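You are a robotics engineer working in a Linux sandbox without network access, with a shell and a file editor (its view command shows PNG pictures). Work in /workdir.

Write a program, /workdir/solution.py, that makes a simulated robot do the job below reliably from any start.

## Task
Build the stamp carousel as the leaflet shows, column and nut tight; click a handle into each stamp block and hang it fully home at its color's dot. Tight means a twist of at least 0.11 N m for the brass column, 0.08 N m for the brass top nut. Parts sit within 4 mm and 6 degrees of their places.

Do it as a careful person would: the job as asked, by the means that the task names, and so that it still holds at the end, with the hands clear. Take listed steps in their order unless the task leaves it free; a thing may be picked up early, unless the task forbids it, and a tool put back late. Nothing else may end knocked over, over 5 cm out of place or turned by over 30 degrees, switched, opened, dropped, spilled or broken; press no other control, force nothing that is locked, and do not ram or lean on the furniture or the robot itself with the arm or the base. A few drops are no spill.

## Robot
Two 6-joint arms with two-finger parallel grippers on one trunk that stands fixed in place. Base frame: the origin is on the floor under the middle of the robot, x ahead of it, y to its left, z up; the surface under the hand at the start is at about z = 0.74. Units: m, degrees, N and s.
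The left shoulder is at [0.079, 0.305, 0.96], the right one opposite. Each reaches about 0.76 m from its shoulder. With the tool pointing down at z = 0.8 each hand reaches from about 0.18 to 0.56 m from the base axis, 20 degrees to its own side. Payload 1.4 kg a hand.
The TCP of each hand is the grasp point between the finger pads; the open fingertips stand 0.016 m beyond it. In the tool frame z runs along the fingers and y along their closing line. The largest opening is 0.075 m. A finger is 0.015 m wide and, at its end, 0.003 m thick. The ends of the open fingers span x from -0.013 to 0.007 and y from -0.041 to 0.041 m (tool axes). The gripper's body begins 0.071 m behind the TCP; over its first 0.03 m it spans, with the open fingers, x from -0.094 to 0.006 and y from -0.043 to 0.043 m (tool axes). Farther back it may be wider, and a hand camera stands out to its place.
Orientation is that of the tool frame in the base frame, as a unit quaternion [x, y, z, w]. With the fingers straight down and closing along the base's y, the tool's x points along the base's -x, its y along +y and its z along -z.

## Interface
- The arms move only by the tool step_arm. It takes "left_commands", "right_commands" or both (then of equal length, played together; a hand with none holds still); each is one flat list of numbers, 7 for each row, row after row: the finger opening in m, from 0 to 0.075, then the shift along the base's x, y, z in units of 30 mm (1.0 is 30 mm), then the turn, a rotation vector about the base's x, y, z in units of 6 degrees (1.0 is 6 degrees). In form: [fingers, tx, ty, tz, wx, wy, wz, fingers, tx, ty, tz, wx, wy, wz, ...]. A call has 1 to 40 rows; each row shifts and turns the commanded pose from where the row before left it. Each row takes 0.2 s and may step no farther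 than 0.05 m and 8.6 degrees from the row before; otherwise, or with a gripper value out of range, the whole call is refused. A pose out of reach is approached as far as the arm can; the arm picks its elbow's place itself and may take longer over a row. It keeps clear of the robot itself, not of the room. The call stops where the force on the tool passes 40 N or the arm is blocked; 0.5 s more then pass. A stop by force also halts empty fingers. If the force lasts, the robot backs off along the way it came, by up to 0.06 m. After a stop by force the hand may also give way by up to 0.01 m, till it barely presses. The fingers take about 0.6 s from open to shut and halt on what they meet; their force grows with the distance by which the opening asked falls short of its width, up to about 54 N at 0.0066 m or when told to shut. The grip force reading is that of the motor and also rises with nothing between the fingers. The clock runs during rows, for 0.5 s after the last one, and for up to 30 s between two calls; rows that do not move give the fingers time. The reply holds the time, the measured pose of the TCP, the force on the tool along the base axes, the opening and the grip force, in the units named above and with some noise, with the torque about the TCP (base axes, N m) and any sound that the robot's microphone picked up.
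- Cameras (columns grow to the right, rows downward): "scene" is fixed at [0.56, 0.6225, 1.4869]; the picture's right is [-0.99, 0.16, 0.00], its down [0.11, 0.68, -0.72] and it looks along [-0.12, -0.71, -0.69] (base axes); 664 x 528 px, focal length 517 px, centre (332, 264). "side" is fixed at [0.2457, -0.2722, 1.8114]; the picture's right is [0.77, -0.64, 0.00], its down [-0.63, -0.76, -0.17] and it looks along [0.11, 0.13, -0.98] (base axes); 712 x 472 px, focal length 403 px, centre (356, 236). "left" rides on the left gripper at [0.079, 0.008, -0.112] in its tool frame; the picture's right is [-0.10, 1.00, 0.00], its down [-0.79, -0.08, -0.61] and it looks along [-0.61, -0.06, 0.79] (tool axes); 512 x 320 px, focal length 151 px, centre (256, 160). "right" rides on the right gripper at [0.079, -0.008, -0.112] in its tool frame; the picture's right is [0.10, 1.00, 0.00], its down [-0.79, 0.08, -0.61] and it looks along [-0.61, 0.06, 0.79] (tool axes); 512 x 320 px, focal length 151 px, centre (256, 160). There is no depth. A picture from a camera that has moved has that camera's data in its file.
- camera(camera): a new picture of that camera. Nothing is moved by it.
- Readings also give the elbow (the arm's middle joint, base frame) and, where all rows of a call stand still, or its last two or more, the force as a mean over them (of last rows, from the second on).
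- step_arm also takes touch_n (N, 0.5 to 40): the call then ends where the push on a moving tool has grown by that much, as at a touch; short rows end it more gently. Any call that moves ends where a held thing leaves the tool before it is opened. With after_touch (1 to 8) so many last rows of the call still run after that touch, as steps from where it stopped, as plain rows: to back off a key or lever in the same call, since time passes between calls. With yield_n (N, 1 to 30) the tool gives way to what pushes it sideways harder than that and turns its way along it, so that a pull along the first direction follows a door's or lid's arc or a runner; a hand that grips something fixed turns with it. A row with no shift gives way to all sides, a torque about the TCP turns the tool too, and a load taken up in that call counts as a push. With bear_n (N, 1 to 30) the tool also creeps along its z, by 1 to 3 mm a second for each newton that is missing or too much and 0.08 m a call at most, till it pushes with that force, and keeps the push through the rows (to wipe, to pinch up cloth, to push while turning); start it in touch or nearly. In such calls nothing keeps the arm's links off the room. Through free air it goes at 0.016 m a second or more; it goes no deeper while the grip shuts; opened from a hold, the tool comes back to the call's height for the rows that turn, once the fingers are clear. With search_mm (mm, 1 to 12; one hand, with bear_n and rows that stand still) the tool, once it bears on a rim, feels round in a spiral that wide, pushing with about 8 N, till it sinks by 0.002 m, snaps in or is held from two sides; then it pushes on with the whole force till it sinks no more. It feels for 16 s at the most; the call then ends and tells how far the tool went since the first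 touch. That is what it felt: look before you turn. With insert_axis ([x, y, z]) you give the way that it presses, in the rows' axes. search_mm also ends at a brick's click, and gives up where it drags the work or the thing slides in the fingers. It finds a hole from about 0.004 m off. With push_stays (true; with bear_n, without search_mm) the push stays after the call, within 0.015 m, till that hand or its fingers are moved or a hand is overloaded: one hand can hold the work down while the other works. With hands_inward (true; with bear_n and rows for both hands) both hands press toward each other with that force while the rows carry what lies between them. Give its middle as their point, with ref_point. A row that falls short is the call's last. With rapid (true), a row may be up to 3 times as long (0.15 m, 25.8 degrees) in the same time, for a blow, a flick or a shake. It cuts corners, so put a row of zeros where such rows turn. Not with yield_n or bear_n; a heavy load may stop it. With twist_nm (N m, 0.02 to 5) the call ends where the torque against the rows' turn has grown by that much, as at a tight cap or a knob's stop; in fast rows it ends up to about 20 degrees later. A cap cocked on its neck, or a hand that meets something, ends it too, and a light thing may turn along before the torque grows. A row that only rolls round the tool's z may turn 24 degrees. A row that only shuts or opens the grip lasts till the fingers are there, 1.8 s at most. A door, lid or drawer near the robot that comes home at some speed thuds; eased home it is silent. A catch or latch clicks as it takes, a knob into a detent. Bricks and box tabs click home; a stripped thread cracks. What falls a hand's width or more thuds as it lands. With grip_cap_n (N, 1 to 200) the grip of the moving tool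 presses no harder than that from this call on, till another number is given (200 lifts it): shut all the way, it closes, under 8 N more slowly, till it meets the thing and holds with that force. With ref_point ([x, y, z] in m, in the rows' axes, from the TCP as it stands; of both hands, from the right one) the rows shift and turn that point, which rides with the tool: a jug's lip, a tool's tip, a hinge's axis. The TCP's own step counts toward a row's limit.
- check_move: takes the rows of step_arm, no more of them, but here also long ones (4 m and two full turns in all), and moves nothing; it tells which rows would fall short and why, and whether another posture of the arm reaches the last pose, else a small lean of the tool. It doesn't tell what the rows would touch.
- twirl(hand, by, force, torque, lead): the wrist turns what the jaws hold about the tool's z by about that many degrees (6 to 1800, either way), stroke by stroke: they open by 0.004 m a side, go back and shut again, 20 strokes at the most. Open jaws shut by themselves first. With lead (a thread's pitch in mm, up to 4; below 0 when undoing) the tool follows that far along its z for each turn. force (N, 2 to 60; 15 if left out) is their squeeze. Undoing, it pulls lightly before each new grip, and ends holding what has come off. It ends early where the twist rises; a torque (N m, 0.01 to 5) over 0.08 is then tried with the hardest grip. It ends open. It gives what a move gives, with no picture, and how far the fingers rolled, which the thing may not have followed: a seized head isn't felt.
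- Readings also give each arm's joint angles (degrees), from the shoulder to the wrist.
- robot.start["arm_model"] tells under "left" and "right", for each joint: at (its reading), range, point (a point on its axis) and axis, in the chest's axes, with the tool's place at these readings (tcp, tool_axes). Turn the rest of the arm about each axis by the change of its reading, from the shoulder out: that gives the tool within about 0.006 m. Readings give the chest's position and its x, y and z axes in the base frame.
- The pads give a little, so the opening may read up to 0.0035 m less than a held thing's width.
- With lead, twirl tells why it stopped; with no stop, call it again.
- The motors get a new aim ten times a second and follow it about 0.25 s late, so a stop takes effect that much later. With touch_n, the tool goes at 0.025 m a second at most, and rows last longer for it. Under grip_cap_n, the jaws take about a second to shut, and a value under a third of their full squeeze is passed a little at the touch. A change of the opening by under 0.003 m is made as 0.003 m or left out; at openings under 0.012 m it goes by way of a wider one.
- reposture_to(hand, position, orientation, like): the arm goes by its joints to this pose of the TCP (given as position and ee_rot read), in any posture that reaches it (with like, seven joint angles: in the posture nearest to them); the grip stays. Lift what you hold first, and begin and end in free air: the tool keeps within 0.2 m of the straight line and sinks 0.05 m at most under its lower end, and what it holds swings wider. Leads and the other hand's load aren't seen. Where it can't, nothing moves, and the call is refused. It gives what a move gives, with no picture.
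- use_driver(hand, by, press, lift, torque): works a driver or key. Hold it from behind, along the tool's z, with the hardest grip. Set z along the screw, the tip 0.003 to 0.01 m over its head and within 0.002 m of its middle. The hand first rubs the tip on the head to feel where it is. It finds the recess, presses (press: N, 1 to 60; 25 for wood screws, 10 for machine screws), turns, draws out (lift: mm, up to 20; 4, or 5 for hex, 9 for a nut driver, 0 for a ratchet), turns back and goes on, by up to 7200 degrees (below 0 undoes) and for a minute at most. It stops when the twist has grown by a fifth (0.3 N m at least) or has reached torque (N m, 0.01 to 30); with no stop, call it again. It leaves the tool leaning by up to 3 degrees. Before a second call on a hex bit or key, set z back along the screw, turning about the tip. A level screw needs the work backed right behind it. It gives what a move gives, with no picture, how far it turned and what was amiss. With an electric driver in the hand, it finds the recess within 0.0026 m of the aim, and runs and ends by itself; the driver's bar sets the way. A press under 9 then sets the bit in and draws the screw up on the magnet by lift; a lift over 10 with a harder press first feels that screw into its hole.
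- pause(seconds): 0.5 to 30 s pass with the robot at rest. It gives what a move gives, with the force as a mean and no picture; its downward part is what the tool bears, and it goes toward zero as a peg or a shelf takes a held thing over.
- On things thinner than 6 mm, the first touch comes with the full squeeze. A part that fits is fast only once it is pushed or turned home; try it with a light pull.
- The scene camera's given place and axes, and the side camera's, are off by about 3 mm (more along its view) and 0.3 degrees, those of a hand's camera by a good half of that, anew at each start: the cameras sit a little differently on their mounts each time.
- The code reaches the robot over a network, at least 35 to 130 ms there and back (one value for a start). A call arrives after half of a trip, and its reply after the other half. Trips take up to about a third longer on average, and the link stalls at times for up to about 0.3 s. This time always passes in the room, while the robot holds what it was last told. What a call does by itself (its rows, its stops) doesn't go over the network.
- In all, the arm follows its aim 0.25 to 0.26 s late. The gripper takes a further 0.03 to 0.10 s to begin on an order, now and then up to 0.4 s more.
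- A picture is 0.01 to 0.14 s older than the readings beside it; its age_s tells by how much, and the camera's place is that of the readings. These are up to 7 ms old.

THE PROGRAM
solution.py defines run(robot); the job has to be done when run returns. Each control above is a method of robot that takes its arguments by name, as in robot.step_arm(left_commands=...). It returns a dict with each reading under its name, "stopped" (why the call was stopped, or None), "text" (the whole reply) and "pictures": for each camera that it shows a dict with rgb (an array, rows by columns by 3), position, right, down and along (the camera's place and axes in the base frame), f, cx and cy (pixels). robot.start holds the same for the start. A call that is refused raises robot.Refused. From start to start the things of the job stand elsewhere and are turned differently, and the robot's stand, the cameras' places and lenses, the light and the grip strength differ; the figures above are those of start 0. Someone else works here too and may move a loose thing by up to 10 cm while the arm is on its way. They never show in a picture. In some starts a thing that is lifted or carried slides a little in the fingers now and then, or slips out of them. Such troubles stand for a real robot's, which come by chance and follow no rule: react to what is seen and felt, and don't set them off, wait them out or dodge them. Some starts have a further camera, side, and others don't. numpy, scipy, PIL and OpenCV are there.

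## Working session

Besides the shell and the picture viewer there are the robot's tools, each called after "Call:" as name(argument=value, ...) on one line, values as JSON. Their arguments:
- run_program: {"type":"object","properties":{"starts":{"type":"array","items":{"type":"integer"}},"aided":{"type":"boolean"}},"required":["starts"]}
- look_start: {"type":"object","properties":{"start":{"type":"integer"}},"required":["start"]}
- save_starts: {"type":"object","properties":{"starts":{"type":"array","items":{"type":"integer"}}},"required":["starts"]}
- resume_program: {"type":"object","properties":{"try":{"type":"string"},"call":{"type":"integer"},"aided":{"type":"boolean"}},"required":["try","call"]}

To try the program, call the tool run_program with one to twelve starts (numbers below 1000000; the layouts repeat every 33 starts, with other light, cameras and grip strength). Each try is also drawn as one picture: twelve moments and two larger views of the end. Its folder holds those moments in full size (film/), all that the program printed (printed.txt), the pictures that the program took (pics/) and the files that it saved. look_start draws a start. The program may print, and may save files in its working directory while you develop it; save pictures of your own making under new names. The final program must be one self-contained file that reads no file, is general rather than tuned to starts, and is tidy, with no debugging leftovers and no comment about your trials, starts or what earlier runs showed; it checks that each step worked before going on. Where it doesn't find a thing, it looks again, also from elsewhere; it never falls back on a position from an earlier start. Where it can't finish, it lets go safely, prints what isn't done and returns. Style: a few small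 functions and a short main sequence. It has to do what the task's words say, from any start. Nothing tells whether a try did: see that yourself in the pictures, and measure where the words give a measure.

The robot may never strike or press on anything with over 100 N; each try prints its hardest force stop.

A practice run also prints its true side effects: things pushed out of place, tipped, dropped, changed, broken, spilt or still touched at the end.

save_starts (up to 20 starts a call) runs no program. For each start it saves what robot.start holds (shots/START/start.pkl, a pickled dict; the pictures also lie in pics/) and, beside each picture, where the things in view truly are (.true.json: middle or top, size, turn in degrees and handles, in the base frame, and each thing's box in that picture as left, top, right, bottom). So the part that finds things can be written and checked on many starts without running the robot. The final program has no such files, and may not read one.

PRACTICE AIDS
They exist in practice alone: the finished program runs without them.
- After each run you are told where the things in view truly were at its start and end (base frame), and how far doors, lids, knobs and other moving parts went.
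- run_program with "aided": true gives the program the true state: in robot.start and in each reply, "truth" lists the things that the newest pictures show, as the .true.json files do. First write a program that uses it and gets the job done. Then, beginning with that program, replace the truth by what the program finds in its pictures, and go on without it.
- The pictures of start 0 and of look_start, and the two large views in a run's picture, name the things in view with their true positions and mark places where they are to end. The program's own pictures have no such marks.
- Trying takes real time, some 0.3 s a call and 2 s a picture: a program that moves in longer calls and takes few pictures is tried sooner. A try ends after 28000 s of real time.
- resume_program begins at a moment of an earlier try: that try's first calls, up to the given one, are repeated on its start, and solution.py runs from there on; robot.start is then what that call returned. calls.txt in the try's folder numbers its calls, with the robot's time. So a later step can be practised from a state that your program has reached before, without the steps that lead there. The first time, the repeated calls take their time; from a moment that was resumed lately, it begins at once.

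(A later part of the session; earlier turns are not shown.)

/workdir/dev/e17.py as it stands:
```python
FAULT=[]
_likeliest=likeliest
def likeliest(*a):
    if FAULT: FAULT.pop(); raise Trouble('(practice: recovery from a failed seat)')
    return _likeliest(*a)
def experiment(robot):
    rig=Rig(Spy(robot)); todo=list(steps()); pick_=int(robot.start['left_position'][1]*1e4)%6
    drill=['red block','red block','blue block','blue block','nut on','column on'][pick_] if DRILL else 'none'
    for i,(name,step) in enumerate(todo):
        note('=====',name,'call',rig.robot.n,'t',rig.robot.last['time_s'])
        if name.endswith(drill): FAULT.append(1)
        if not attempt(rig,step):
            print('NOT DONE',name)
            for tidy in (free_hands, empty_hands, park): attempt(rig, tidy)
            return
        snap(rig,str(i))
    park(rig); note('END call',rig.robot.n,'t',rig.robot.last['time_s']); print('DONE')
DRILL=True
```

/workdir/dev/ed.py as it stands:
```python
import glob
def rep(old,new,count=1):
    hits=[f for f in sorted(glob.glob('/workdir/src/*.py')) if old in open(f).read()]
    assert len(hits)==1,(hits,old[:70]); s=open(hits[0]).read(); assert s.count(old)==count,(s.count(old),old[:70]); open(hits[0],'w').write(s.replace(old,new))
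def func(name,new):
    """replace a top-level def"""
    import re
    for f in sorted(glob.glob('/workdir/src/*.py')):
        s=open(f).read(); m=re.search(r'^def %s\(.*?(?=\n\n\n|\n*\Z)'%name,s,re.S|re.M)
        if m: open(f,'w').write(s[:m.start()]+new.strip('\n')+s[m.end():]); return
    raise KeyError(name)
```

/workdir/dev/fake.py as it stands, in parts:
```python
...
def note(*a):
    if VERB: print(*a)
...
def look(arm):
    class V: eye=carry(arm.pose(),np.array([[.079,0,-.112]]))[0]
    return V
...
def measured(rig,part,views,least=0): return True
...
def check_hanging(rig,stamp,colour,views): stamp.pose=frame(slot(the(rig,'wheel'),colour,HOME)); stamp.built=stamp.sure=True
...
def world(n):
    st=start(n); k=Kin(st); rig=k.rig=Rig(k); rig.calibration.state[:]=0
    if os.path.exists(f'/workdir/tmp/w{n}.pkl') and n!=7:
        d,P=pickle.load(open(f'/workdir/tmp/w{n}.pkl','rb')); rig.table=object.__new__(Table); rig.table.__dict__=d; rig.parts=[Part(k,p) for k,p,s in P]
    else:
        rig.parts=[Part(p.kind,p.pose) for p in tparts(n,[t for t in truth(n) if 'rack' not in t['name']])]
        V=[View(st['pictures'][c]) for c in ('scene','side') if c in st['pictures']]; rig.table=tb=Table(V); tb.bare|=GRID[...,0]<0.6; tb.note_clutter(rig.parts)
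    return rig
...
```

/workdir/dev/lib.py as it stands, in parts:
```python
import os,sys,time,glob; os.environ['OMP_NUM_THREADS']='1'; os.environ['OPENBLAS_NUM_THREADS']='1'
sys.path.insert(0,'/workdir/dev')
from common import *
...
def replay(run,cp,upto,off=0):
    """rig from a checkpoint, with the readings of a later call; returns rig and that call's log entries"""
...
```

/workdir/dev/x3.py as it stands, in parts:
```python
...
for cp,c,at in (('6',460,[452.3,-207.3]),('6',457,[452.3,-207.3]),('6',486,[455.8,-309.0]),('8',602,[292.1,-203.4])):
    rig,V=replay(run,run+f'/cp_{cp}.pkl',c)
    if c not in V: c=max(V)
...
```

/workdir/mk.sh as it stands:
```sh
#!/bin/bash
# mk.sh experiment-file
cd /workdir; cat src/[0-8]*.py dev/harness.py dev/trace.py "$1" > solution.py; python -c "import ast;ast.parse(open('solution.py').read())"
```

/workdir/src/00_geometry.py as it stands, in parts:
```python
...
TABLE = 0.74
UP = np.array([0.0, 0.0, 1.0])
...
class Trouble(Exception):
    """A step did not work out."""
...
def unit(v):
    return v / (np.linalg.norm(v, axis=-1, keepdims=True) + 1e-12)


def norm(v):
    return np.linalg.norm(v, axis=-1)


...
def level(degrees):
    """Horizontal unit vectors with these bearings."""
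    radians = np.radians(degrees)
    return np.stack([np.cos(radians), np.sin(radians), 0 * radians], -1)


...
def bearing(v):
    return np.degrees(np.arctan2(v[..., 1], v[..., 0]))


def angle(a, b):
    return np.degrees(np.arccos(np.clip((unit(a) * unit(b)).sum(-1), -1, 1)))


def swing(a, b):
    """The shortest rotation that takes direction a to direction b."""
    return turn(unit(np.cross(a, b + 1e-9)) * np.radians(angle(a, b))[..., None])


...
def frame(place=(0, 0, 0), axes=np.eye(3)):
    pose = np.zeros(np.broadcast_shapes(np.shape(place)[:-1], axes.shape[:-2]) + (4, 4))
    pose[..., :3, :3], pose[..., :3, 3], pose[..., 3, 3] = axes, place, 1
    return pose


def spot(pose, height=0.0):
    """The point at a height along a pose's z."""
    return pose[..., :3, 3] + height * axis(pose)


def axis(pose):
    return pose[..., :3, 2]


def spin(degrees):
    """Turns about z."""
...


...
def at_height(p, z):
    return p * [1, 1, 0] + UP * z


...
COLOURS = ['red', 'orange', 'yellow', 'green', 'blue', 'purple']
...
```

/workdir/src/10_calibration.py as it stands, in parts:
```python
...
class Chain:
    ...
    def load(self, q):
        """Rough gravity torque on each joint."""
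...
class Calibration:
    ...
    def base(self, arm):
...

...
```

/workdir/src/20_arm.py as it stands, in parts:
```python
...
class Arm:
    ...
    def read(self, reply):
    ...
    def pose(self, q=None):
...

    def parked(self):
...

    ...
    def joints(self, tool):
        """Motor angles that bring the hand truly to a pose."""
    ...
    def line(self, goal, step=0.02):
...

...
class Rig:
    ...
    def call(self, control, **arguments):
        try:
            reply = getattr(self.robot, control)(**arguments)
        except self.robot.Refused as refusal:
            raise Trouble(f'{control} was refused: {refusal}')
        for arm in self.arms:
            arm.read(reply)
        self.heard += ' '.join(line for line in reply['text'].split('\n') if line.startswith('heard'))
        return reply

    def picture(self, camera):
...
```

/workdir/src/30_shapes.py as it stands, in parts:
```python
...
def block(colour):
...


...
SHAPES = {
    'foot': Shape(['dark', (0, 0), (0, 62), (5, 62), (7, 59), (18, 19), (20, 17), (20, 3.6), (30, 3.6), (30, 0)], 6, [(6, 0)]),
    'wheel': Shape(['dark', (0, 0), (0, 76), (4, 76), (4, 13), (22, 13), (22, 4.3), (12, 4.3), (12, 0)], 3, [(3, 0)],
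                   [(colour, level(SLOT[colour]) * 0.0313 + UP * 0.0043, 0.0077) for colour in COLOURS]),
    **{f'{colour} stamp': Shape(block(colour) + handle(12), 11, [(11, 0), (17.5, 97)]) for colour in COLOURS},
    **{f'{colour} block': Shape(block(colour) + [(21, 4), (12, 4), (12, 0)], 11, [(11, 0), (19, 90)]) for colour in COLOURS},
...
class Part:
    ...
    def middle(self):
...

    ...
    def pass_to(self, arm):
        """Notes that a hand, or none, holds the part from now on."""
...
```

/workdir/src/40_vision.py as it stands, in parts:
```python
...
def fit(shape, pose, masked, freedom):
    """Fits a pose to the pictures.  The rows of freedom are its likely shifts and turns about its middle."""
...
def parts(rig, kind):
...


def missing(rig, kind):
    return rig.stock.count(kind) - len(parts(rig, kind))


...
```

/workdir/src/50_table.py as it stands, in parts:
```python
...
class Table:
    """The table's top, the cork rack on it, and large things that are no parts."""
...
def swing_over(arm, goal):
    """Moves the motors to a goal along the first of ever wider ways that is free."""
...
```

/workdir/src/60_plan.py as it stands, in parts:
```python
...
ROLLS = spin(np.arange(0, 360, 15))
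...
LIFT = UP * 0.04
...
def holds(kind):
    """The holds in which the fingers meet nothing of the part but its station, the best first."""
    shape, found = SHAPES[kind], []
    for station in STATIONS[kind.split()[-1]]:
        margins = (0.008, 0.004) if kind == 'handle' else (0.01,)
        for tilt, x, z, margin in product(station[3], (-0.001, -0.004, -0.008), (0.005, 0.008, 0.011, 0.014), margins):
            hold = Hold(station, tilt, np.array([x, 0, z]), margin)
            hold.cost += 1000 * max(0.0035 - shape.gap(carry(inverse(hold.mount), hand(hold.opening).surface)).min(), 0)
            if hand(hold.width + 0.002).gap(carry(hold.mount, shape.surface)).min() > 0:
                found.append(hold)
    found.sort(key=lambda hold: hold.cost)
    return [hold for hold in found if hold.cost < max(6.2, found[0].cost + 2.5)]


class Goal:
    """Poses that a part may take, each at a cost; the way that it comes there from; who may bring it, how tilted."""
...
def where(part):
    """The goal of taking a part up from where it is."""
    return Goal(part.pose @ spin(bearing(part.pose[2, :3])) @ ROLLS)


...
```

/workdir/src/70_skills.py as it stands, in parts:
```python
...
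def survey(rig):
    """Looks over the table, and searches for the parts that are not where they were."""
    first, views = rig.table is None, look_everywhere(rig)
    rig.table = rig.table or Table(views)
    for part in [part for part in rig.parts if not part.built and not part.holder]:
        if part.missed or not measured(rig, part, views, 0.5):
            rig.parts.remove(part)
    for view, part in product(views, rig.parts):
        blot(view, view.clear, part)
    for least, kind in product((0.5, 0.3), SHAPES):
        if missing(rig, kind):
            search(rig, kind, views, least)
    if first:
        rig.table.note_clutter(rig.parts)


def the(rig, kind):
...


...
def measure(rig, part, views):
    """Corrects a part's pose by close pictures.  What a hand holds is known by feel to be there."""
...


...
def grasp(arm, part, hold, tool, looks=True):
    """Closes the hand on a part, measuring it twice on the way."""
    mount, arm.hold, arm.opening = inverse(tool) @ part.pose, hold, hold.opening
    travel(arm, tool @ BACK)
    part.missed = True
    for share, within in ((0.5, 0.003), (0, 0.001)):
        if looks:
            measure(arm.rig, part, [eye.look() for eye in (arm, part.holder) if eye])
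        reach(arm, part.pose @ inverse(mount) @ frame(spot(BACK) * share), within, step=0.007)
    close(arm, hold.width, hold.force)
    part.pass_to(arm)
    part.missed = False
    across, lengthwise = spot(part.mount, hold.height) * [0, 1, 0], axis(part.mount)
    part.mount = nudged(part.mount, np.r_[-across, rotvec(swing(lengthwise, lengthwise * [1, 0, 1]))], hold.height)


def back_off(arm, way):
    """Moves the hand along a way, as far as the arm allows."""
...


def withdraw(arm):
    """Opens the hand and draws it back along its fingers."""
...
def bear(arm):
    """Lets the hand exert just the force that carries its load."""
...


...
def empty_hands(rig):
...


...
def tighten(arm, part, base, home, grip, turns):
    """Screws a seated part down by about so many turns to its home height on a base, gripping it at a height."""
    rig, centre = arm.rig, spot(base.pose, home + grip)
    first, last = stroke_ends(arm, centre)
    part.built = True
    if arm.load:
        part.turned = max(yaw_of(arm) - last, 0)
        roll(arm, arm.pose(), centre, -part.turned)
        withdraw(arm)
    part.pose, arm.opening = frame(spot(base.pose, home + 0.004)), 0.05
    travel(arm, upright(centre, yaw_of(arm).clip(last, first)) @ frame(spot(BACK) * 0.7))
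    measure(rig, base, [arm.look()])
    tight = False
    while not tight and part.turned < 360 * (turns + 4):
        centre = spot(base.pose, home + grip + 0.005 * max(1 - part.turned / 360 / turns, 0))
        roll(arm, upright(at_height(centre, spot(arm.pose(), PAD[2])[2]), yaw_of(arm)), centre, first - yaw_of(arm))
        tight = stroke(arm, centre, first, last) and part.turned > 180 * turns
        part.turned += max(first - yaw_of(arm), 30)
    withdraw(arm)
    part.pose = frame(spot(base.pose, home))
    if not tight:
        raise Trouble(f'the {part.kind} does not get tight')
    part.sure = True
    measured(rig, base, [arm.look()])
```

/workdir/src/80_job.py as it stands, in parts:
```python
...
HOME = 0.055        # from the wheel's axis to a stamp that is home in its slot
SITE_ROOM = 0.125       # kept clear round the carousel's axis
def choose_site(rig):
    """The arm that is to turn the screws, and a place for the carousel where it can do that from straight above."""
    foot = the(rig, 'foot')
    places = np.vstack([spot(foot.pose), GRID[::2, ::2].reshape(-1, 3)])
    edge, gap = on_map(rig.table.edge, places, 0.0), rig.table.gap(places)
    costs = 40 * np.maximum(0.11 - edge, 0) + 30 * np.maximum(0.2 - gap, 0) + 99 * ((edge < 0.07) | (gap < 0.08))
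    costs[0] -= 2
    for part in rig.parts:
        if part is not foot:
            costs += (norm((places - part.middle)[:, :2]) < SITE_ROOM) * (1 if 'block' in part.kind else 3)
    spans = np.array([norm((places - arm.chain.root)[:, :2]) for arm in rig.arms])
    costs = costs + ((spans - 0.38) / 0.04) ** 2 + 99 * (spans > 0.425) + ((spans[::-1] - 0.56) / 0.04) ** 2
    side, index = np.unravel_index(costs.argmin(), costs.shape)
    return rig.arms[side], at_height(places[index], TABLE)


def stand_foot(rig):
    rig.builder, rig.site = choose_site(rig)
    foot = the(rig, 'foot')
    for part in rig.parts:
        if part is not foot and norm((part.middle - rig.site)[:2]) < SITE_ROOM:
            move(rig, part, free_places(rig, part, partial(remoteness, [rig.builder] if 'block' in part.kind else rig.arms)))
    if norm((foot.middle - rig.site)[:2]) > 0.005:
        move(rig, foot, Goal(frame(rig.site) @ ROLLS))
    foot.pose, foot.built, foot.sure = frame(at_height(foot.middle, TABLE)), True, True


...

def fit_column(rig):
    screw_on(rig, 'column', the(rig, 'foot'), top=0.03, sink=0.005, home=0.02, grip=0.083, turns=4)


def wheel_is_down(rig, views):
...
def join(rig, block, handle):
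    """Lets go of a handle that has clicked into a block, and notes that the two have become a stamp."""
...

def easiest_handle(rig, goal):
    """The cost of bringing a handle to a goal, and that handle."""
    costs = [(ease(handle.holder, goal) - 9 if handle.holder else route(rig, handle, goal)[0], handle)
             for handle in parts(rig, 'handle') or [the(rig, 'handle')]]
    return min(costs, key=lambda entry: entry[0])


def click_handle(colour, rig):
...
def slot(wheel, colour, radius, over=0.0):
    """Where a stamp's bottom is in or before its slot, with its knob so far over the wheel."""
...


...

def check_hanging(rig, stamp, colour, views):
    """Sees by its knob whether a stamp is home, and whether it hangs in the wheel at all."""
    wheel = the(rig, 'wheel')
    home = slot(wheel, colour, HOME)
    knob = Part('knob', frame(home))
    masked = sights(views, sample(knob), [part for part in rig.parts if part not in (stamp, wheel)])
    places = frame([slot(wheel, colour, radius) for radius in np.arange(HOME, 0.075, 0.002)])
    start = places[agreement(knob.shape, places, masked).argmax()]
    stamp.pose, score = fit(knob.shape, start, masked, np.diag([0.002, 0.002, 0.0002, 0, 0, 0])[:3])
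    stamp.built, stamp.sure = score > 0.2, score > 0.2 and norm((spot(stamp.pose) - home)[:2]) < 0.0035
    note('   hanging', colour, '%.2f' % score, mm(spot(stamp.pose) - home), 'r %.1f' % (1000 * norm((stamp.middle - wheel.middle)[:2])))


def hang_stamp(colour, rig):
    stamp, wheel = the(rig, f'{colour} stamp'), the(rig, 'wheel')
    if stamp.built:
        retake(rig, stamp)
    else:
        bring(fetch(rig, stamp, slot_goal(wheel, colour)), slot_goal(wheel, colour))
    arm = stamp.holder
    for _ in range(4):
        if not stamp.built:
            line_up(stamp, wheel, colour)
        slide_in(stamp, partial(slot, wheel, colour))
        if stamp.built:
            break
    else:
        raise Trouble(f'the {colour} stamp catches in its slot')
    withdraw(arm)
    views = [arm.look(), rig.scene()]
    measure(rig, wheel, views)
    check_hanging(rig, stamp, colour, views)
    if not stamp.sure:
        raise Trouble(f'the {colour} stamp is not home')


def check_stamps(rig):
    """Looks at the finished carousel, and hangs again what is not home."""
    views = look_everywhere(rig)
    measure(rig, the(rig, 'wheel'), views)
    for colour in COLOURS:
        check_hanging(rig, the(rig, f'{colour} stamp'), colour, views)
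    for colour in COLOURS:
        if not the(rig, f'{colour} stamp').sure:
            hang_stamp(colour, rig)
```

```bash
cd /workdir/runs && grep -h -A3 "seat . foot" 03[013]_start*/notes.txt | grep "meas foot" | awk '{print $5}' | sort -n | tr '\n' ' '; echo; grep -l "pop" 0[23]*_start*/notes.txt; grep -h "down r" 03[013]_start*/notes.txt | awk '{print int($5)}' | sort -n | uniq -c | tr '\n' ';'; echo; grep -h "meas wheel" 03[013]_start*/notes.txt | grep -v "in hand" | awk '$5<0.25{print $5}' | sort -n | tr '\n' ' '; grep -h "hanging" 03[013]_start*/notes.txt | awk '{print $3}' | sort -n | head -12 | tr '\n' ' '
```

```text
0.85 0.86 0.89 0.90 0.91 0.91 0.91 0.92 0.92 0.92 0.92 0.92 0.92 0.93 0.93 0.93 0.93 0.94 0.94 0.94 0.94 0.94 0.94 0.94 0.94 0.94 0.95 0.95 0.95 0.95 0.95 0.95 0.95 0.95 0.95 0.96 
033_start14/notes.txt
      2 48;      5 49;      6 50;     28 51;     55 52;     34 53;     14 54;      6 55;      1 63;      1 65;      1 77;
-0.00 0.05 0.06 0.08 0.08 0.09 0.09 0.12 0.12 0.13 0.14 0.17 0.17 0.39 0.40 0.43 0.46 0.46 0.49 0.50 0.52 0.52 0.53 0.53 0.54 
```

```bash
cd /workdir && python - <<'E'
import sys; sys.path.insert(0,'/workdir/dev')
from ed import *
func('measure','''def measure(rig, part, views, least=0.13):
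    """Corrects a part's pose by close pictures.  What a hand holds is known by feel to be there."""
    large = part.shape.radius > 0.05 and not part.built
    if not measured(rig, part, views, 0.3 if large else 0.13) and not part.holder and (large or part.score < least):
        raise Trouble(f'the {part.kind} is not where it should be')''')
rep('''    for share, within in ((0.5, 0.003), (0, 0.001)):
        if looks:
            measure(arm.rig, part, [eye.look() for eye in (arm, part.holder) if eye])
''','''    for share, within, least in ((0.5, 0.003, 0.11), (0, 0.001, 0.02)):      # at the last it lies in the hand's shadow
        if looks:
            measure(arm.rig, part, [eye.look() for eye in (arm, part.holder) if eye], least)
''')
rep("margins = (0.008, 0.004) if kind == 'handle' else (0.01,)","margins = {'handle': (0.008, 0.004), 'column': (0.01, 0.005)}.get(kind, (0.01,))")
rep('''    return Goal(part.pose @ spin(bearing(part.pose[2, :3])) @ ROLLS)''',
'''    lying = angle(axis(part.pose), UP) > 60
    return Goal(part.pose @ spin(bearing(part.pose[2, :3]) + np.arange(0, 360, 5 if lying else 15)))''')
# the foot counts as built once the column is on it
rep("    foot.pose, foot.built, foot.sure = frame(at_height(foot.middle, TABLE)), True, True","    foot.pose = frame(at_height(foot.middle, TABLE))")
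rep('''    part.built = True
    if arm.load:''','''    part.built = base.built = base.sure = True
    if arm.load:''')
rep('''def fit_column(rig):
''','''def fit_column(rig):
    if norm((the(rig, 'foot').middle - rig.site)[:2]) > 0.02:
        stand_foot(rig)
''')
rep('''        if part is not foot:
            costs +=''','''        if part is not foot and not part.holder:
            costs +=''')
rep("if part is not foot and norm((part.middle - rig.site)[:2]) < SITE_ROOM:","if part is not foot and not part.holder and norm((part.middle - rig.site)[:2]) < SITE_ROOM:")
# stamps
rep('''    rig.table = rig.table or Table(views)
''','''    rig.table = rig.table or Table(views)
    for stamp in [part for part in stamps_at_work(rig) if part.built and not part.holder]:
        check_hanging(rig, stamp, views)
''')
rep('''def missing(rig, kind):''','''def stamps_at_work(rig):
    return [part for part in rig.parts if 'stamp' in part.kind and not part.sure]


def missing(rig, kind):''')
rep('''def check_hanging(rig, stamp, colour, views):
    """Sees by its knob whether a stamp is home, and whether it hangs in the wheel at all."""
    wheel = the(rig, 'wheel')
''','''def check_hanging(rig, stamp, views):
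    """Sees by its knob whether a stamp is home, and whether it hangs in the wheel at all."""
    wheel, colour = the(rig, 'wheel'), stamp.shape.material
''')
rep("check_hanging(rig, stamp, colour, views)","check_hanging(rig, stamp, views)")
rep("check_hanging(rig, the(rig, f'{colour} stamp'), colour, views)","check_hanging(rig, the(rig, f'{colour} stamp'), views)")
rep('''def hang_stamp(colour, rig):
    stamp, wheel = the(rig, f'{colour} stamp'), the(rig, 'wheel')
''','''def hang_stamp(colour, rig):
    if f'{colour} block' in rig.stock:
        click_handle(colour, rig)
    stamp, wheel = the(rig, f'{colour} stamp'), the(rig, 'wheel')
    if stamp.sure:
        return
''')
rep('''    for colour in COLOURS:
        if not the(rig, f'{colour} stamp').sure:
            hang_stamp(colour, rig)''','''    for colour in COLOURS:
        hang_stamp(colour, rig)''')
rep('''def easiest_handle(rig, goal):''','''def unjoin(rig, stamp):
    """Notes that a stamp has lost its block."""
    rig.stock[rig.stock.index(stamp.kind)] = stamp.kind.replace('stamp', 'block')
    rig.stock.append('handle')
    stamp.kind, stamp.shape, stamp.mount = 'handle', SHAPES['handle'], stamp.mount @ frame(UP * 0.012)
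    stamp.built = False


def easiest_handle(rig, goal):''')
rep('''        self.heard += ' '.join(line for line in reply['text'].split('\\n') if line.startswith('heard'))
''','''        sounds = ' '.join(line for line in reply['text'].split('\\n') if line.startswith('heard'))
        self.heard += sounds
        if 'pop' in sounds:
            raise Trouble('a handle came out of its block')
''')
func('free_hands','''def lift_clear(arm):
    """Lifts what a hand holds; from under the wheel it is drawn out first."""
    for wheel in [wheel for wheel in parts(arm.rig, 'wheel') if wheel.sure]:
        out = (arm.load.middle - wheel.middle) * [1, 1, 0]
        if arm.load.kind != 'nut' and norm(out) < 0.1:
            arm.line(frame(unit(out) * 0.105 - out) @ arm.pose(), 0.004)
    arm.load.built = False
    back_off(arm, LIFT)


def free_hands(rig):
    """After a mishap: eases off, gives up what is built in or lost, draws the hands back, and puts down what did not fit."""
    for arm in rig.arms:
        arm.mishaps.append(arm.pose())
        if arm.load and (arm.load.built and 'stamp' not in arm.load.kind or abs(arm.width - arm.hold.width + 0.001) > 0.006):
            arm.load.pass_to(None)
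        bear(arm)
    for stamp in stamps_at_work(rig) if 'pop' in rig.heard else []:
        unjoin(rig, stamp)
    rig.heard = ''
    for arm in sorted(rig.arms, key=lambda arm: bool(arm.load)):
        if arm.load:
            lift_clear(arm)
        elif arm.hold and not arm.parked():
            withdraw(arm)
            swing_over(arm, arm.joints(arm.home))
    if any(part.holder and part.missed for part in rig.parts):
        empty_hands(rig)''')
E
grep -n "heard" src/*.py | cut -c1-150; python -c "
import sys; sys.path.insert(0,'dev')
from lib import *
print([SHAPES[f'{c} stamp'].material for c in COLOURS], len(holds('column')))"; cat dev/fake.py
```

```text
src/20_arm.py:179:        self.parts, self.heard = [], ''
src/20_arm.py:189:        sounds = ' '.join(line for line in reply['text'].split('\n') if line.startswith('heard'))
src/20_arm.py:190:        self.heard += sounds
src/80_job.py:109:    arm, rig.heard = fetch(rig, handle, socket()), ''
src/80_job.py:114:        if 'snap' in rig.heard:
src/85_main.py:22:    for stamp in stamps_at_work(rig) if 'pop' in rig.heard else []:
src/85_main.py:24:    rig.heard = ''
['red', 'orange', 'yellow', 'green', 'blue', 'purple'] 603
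"""kinematic stand-in: python dev/fake.py N...  (planner + control flow only)"""
exec(open("/workdir/dev/lib.py").read())
import builtins
VERB=os.environ.get('V')
def note(*a):
    if VERB: print(*a)
def show(*a): pass
def mm(v): return str(np.round(np.array(v)*1000,1))
def holdstr(h): return 's%.0f t%d o%.0f c%.1f' % (h.height * 1000, h.tilt, h.opening * 1000, h.cost)
SLACK=SLACK*1e-3; STIFFNESS=STIFFNESS*1e3
class Kin:
    Refused=KeyError
    def __init__(s,start): s.start=start; s.state={k:v for k,v in start.items() if k!='pictures'}; s.t=0; s.n=0; s.strokes=0; s.worst=(1,'')
    def step_arm(s,**k):
        s.n+=1; stopped=None
        for arm in s.rig.arms:
            if arm.name+'_commands' not in k: continue
            rows=np.reshape(k[arm.name+'_commands'],(-1,7)); T=arm.chain.pose(arm.q); s.t+=0.2*len(rows)+0.6
            for r in rows:
                T=nudged(T,np.r_[r[1:4]*.03,np.radians(r[4:]*6)]); q=arm.chain.solve(T)
                if np.isnan(q).any() or (q<arm.chain.limits[0]).any() or (q>arm.chain.limits[1]).any(): print('   OUT OF RANGE',arm.name,s.step,np.degrees(q).round(0)); break
            if 'twist_nm' in k: s.strokes+=1
            s.state[arm.name+'_ft_torque']=[0,0,0.4*(s.strokes>=8)]
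            j=np.zeros(7); j[JOINTS]=np.degrees(q); n=arm.name
            s.state.update({n+'_joint angles':j,n+'_position':spot(T),n+'_ee_rot':Rotation.from_matrix(T[:3,:3]).as_quat(),n+'_grip_width':rows[-1,0] if rows[-1,0]>0 else s.w})
        return dict(s.state,stopped=stopped,text='heard: snap')
def look(arm):
    class V: eye=carry(arm.pose(),np.array([[.079,0,-.112]]))[0]
    return V
Arm.look=look; Rig.scene=lambda s:None
def measured(rig,part,views,least=0): return True
def survey(rig): park(rig)
look_everywhere=survey
def check_hanging(rig,stamp,colour,views): stamp.pose=frame(slot(the(rig,'wheel'),colour,HOME)); stamp.built=stamp.sure=True
_close=close
def close(arm,w,f=200): arm.rig.robot.w=w; _close(arm,w)
def peck(arm,tool,carrying,above): arm.line(frame(-UP*0.008*(above<0.01))@tool); arm.rig.robot.strokes=0; arm.rig.robot.t+=12
_route=route
def route(rig,part,goal):
    t=time.process_time(); r=_route(rig,part,goal); note('    route',part.kind,part.middle.round(2),'%.1f'%r[0],' | '.join(a.name[0].upper()+' '+holdstr(h) for a,h in r[1]),'%.1fs'%(time.process_time()-t)); COST[id(r[1])]=r[0]; return r
COST={}; _take=take
def take(part,steps):
    OUT.append(part.kind.split()[0][:3]+('S' if 'stamp' in part.kind else '')+':'+''.join(a.name[0].upper() for a,h in steps)+'%.0f'%COST[id(steps)]); return _take(part,steps)
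def world(n):
    st=start(n); k=Kin(st); rig=k.rig=Rig(k); rig.calibration.state[:]=0
    if os.path.exists(f'/workdir/tmp/w{n}.pkl') and n!=7:
        d,P=pickle.load(open(f'/workdir/tmp/w{n}.pkl','rb')); rig.table=object.__new__(Table); rig.table.__dict__=d; rig.parts=[Part(k,p) for k,p,s in P]
    else:
        rig.parts=[Part(p.kind,p.pose) for p in tparts(n,[t for t in truth(n) if 'rack' not in t['name']])]
        V=[View(st['pictures'][c]) for c in ('scene','side') if c in st['pictures']]; rig.table=tb=Table(V); tb.bare|=GRID[...,0]<0.6; tb.note_clutter(rig.parts)
    return rig
for n in map(int,sys.argv[1:]):
    rig=world(n); OUT=[]; t=time.process_time()
    for name,step in steps():
        rig.robot.step=name; note(name)
        try: step(rig)
        except Trouble as e:
            OUT.append(f'**{name}: {e}**')
            if 'stamp' not in name and 'handle' not in name: break
            for a in rig.arms:
                if a.load: a.load.pass_to(None)
    print(n,rig.builder and rig.builder.name[0],np.round(rig.site,2)[:2],'t%.0f'%rig.robot.t,'cpu%.0f'%(time.process_time()-t),*OUT,flush=True)
```

```bash
cd /workdir && python - <<'E'
import sys; sys.path.insert(0,'/workdir/dev')
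from ed import *
rep("if arm.load.kind != 'nut' and norm(out) < 0.1:","if norm(out) < 0.1 and spot(arm.load.pose)[2] < wheel.middle[2]:")
s=open('dev/fake.py').read()
s=s.replace("def check_hanging(rig,stamp,colour,views): stamp.pose=frame(slot(the(rig,'wheel'),colour,HOME))","def check_hanging(rig,stamp,views): stamp.pose=frame(slot(the(rig,'wheel'),stamp.shape.material,HOME))")
s=s.replace("    rig=world(n); OUT=[]; t=time.process_time()\n","    rig=world(n); OUT=[]; t=time.process_time()\n    if os.environ.get('FAR'): a=unit(level(-69.5)-UP*0.026); the(rig,'column').pose=frame(np.array([.729,-.156,.7535])-a*0.0585,swing(UP,a))\n")
open('dev/fake.py','w').write(s)
E
cd dev; (FAR=1 V=1 timeout 500 python fake.py 3 > ../tmp/f3.txt 2>&1 &) ; timeout 500 python fake.py 17 21; sleep 5; head -24 ../tmp/f3.txt; tail -1 ../tmp/f3.txt
```

```text
17 l [0.39 0.14] t1241 cpu222 blu:L1 foo:L5 col:RL5 whe:R5 nut:R2 nut:L2 han:RL3 oraS:L3 han:RL3 redS:L3 pur:L5 han:LR2 purS:L3 han:RL3 bluS:L3 han:RL3 greS:L3 yel:L4 han:R7 han:RL2 yelS:L3
look over the table
stand the foot in a free place
    route foot [ 0.45 -0.18  0.75] 4.7 R s26 t0 o27 c4.7 0.3s
screw the column on
    route column [ 0.72 -0.14  0.75] 30.0  3.6s
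    route column [ 0.72 -0.14  0.75] 18.2 R s37 t-90 o28 c5.4 6.7s
    route column [0.38 0.15 0.75] 2.4 L s37 t75 o38 c1.1 | R s101 t0 o28 c1.0 0.6s
    route column [ 0.72 -0.14  0.75] 17.7 R s37 t-90 o28 c5.4 6.3s
    route column [0.41 0.24 0.75] 2.4 L s37 t75 o38 c1.1 | R s101 t0 o28 c1.0 0.5s
    route column [ 0.72 -0.14  0.75] 15.3 R s37 t90 o28 c5.1 6.2s
    route column [ 0.53 -0.23  0.75] 30.0  2.1s
    route column [0.41 0.24 0.75] 2.4 L s37 t75 o38 c1.1 | R s101 t0 o28 c1.0 0.6s
   rim  [ 4. -7. -0.] [-0.1  0.   0.1]
   peck [0. 0. 0.] [ 0. -0. -8.] [-0.1  0.   0.1]
put the wheel on
    route wheel [ 0.6  -0.62  0.74] 30.0  0.3s
    route wheel [ 0.6  -0.62  0.74] 6.4 R s15 t40 o46 c3.5 0.3s
    route wheel [0.38 0.11 0.74] 3.7 R s15 t20 o46 c3.1 0.7s
    route wheel [ 0.6  -0.62  0.74] 6.1 R s15 t40 o46 c3.5 0.2s
    route wheel [0.41 0.2  0.74] 4.8 L s15 t30 o46 c3.3 0.6s
    route wheel [ 0.6  -0.62  0.74] 6.1 R s15 t40 o46 c3.5 0.2s
    route wheel [ 0.51 -0.24  0.74] 3.0 R s15 t10 o46 c2.9 0.1s
    route wheel [ 0.51 -0.24  0.74] 3.0 R s15 t10 o46 c2.9 0.1s
   rim  [ 5.5 -9.6 -0. ] [-0.1  0.   0.1]
3 r [ 0.41 -0.12] t1278 cpu242 foo:R5 col:R18 col:LR2 whe:R6 whe:R3 nut:R2 han:RL2 oraS:L5 red:L6 han:R1 redS:R3 pur:L5 han:RL2 purS:R3 han:RL3 bluS:R3 gre:L4 han:RL5 greS:R3 yel:R6 han:RL9 yelS:R3
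```

```bash
cd /workdir/dev && cat > x7.py <<'E'
from lib import *
run='033_start14'
for cp,c,kind in (('1',43,'column'),('7',777,'red stamp'),('9',981,'purple stamp'),('15',1365,'wheel')):
    rig,V=replay(run,run+f'/cp_{cp}.pkl',c); v=V[c]; p=the(rig,kind)
    print(c,kind,measured(rig,p,[v]),p.score,v.wood.mean())
E
timeout 550 python x7.py; sed -i 's/^DRILL=True/DRILL=False/' e17.py; cd ..; cat > final.sh <<'E'
#!/bin/sh
cat src/[0-8]*.py | grep -v "^ *\(note\|show\)(" | sed "s/; note('TROUBLE', trouble)//" > ${1:-solution.py}
E
chmod +x final.sh; ./final.sh tmp/final.py; python -m pyflakes tmp/final.py 2>/dev/null | head; grep -n "note(\|show(\|mm(" tmp/final.py; wc tmp/final.py; ./mk.sh dev/e17.py
```

```text
43 column True 0.6127594629087847 0.388861083984375
777 red stamp True 0.47063030039059317 0.230352783203125
981 purple stamp True 0.49648873704012697 0.285870361328125
1365 wheel True 0.6780519045908164 0.225634765625
 2001 12079 95428 tmp/final.py
```

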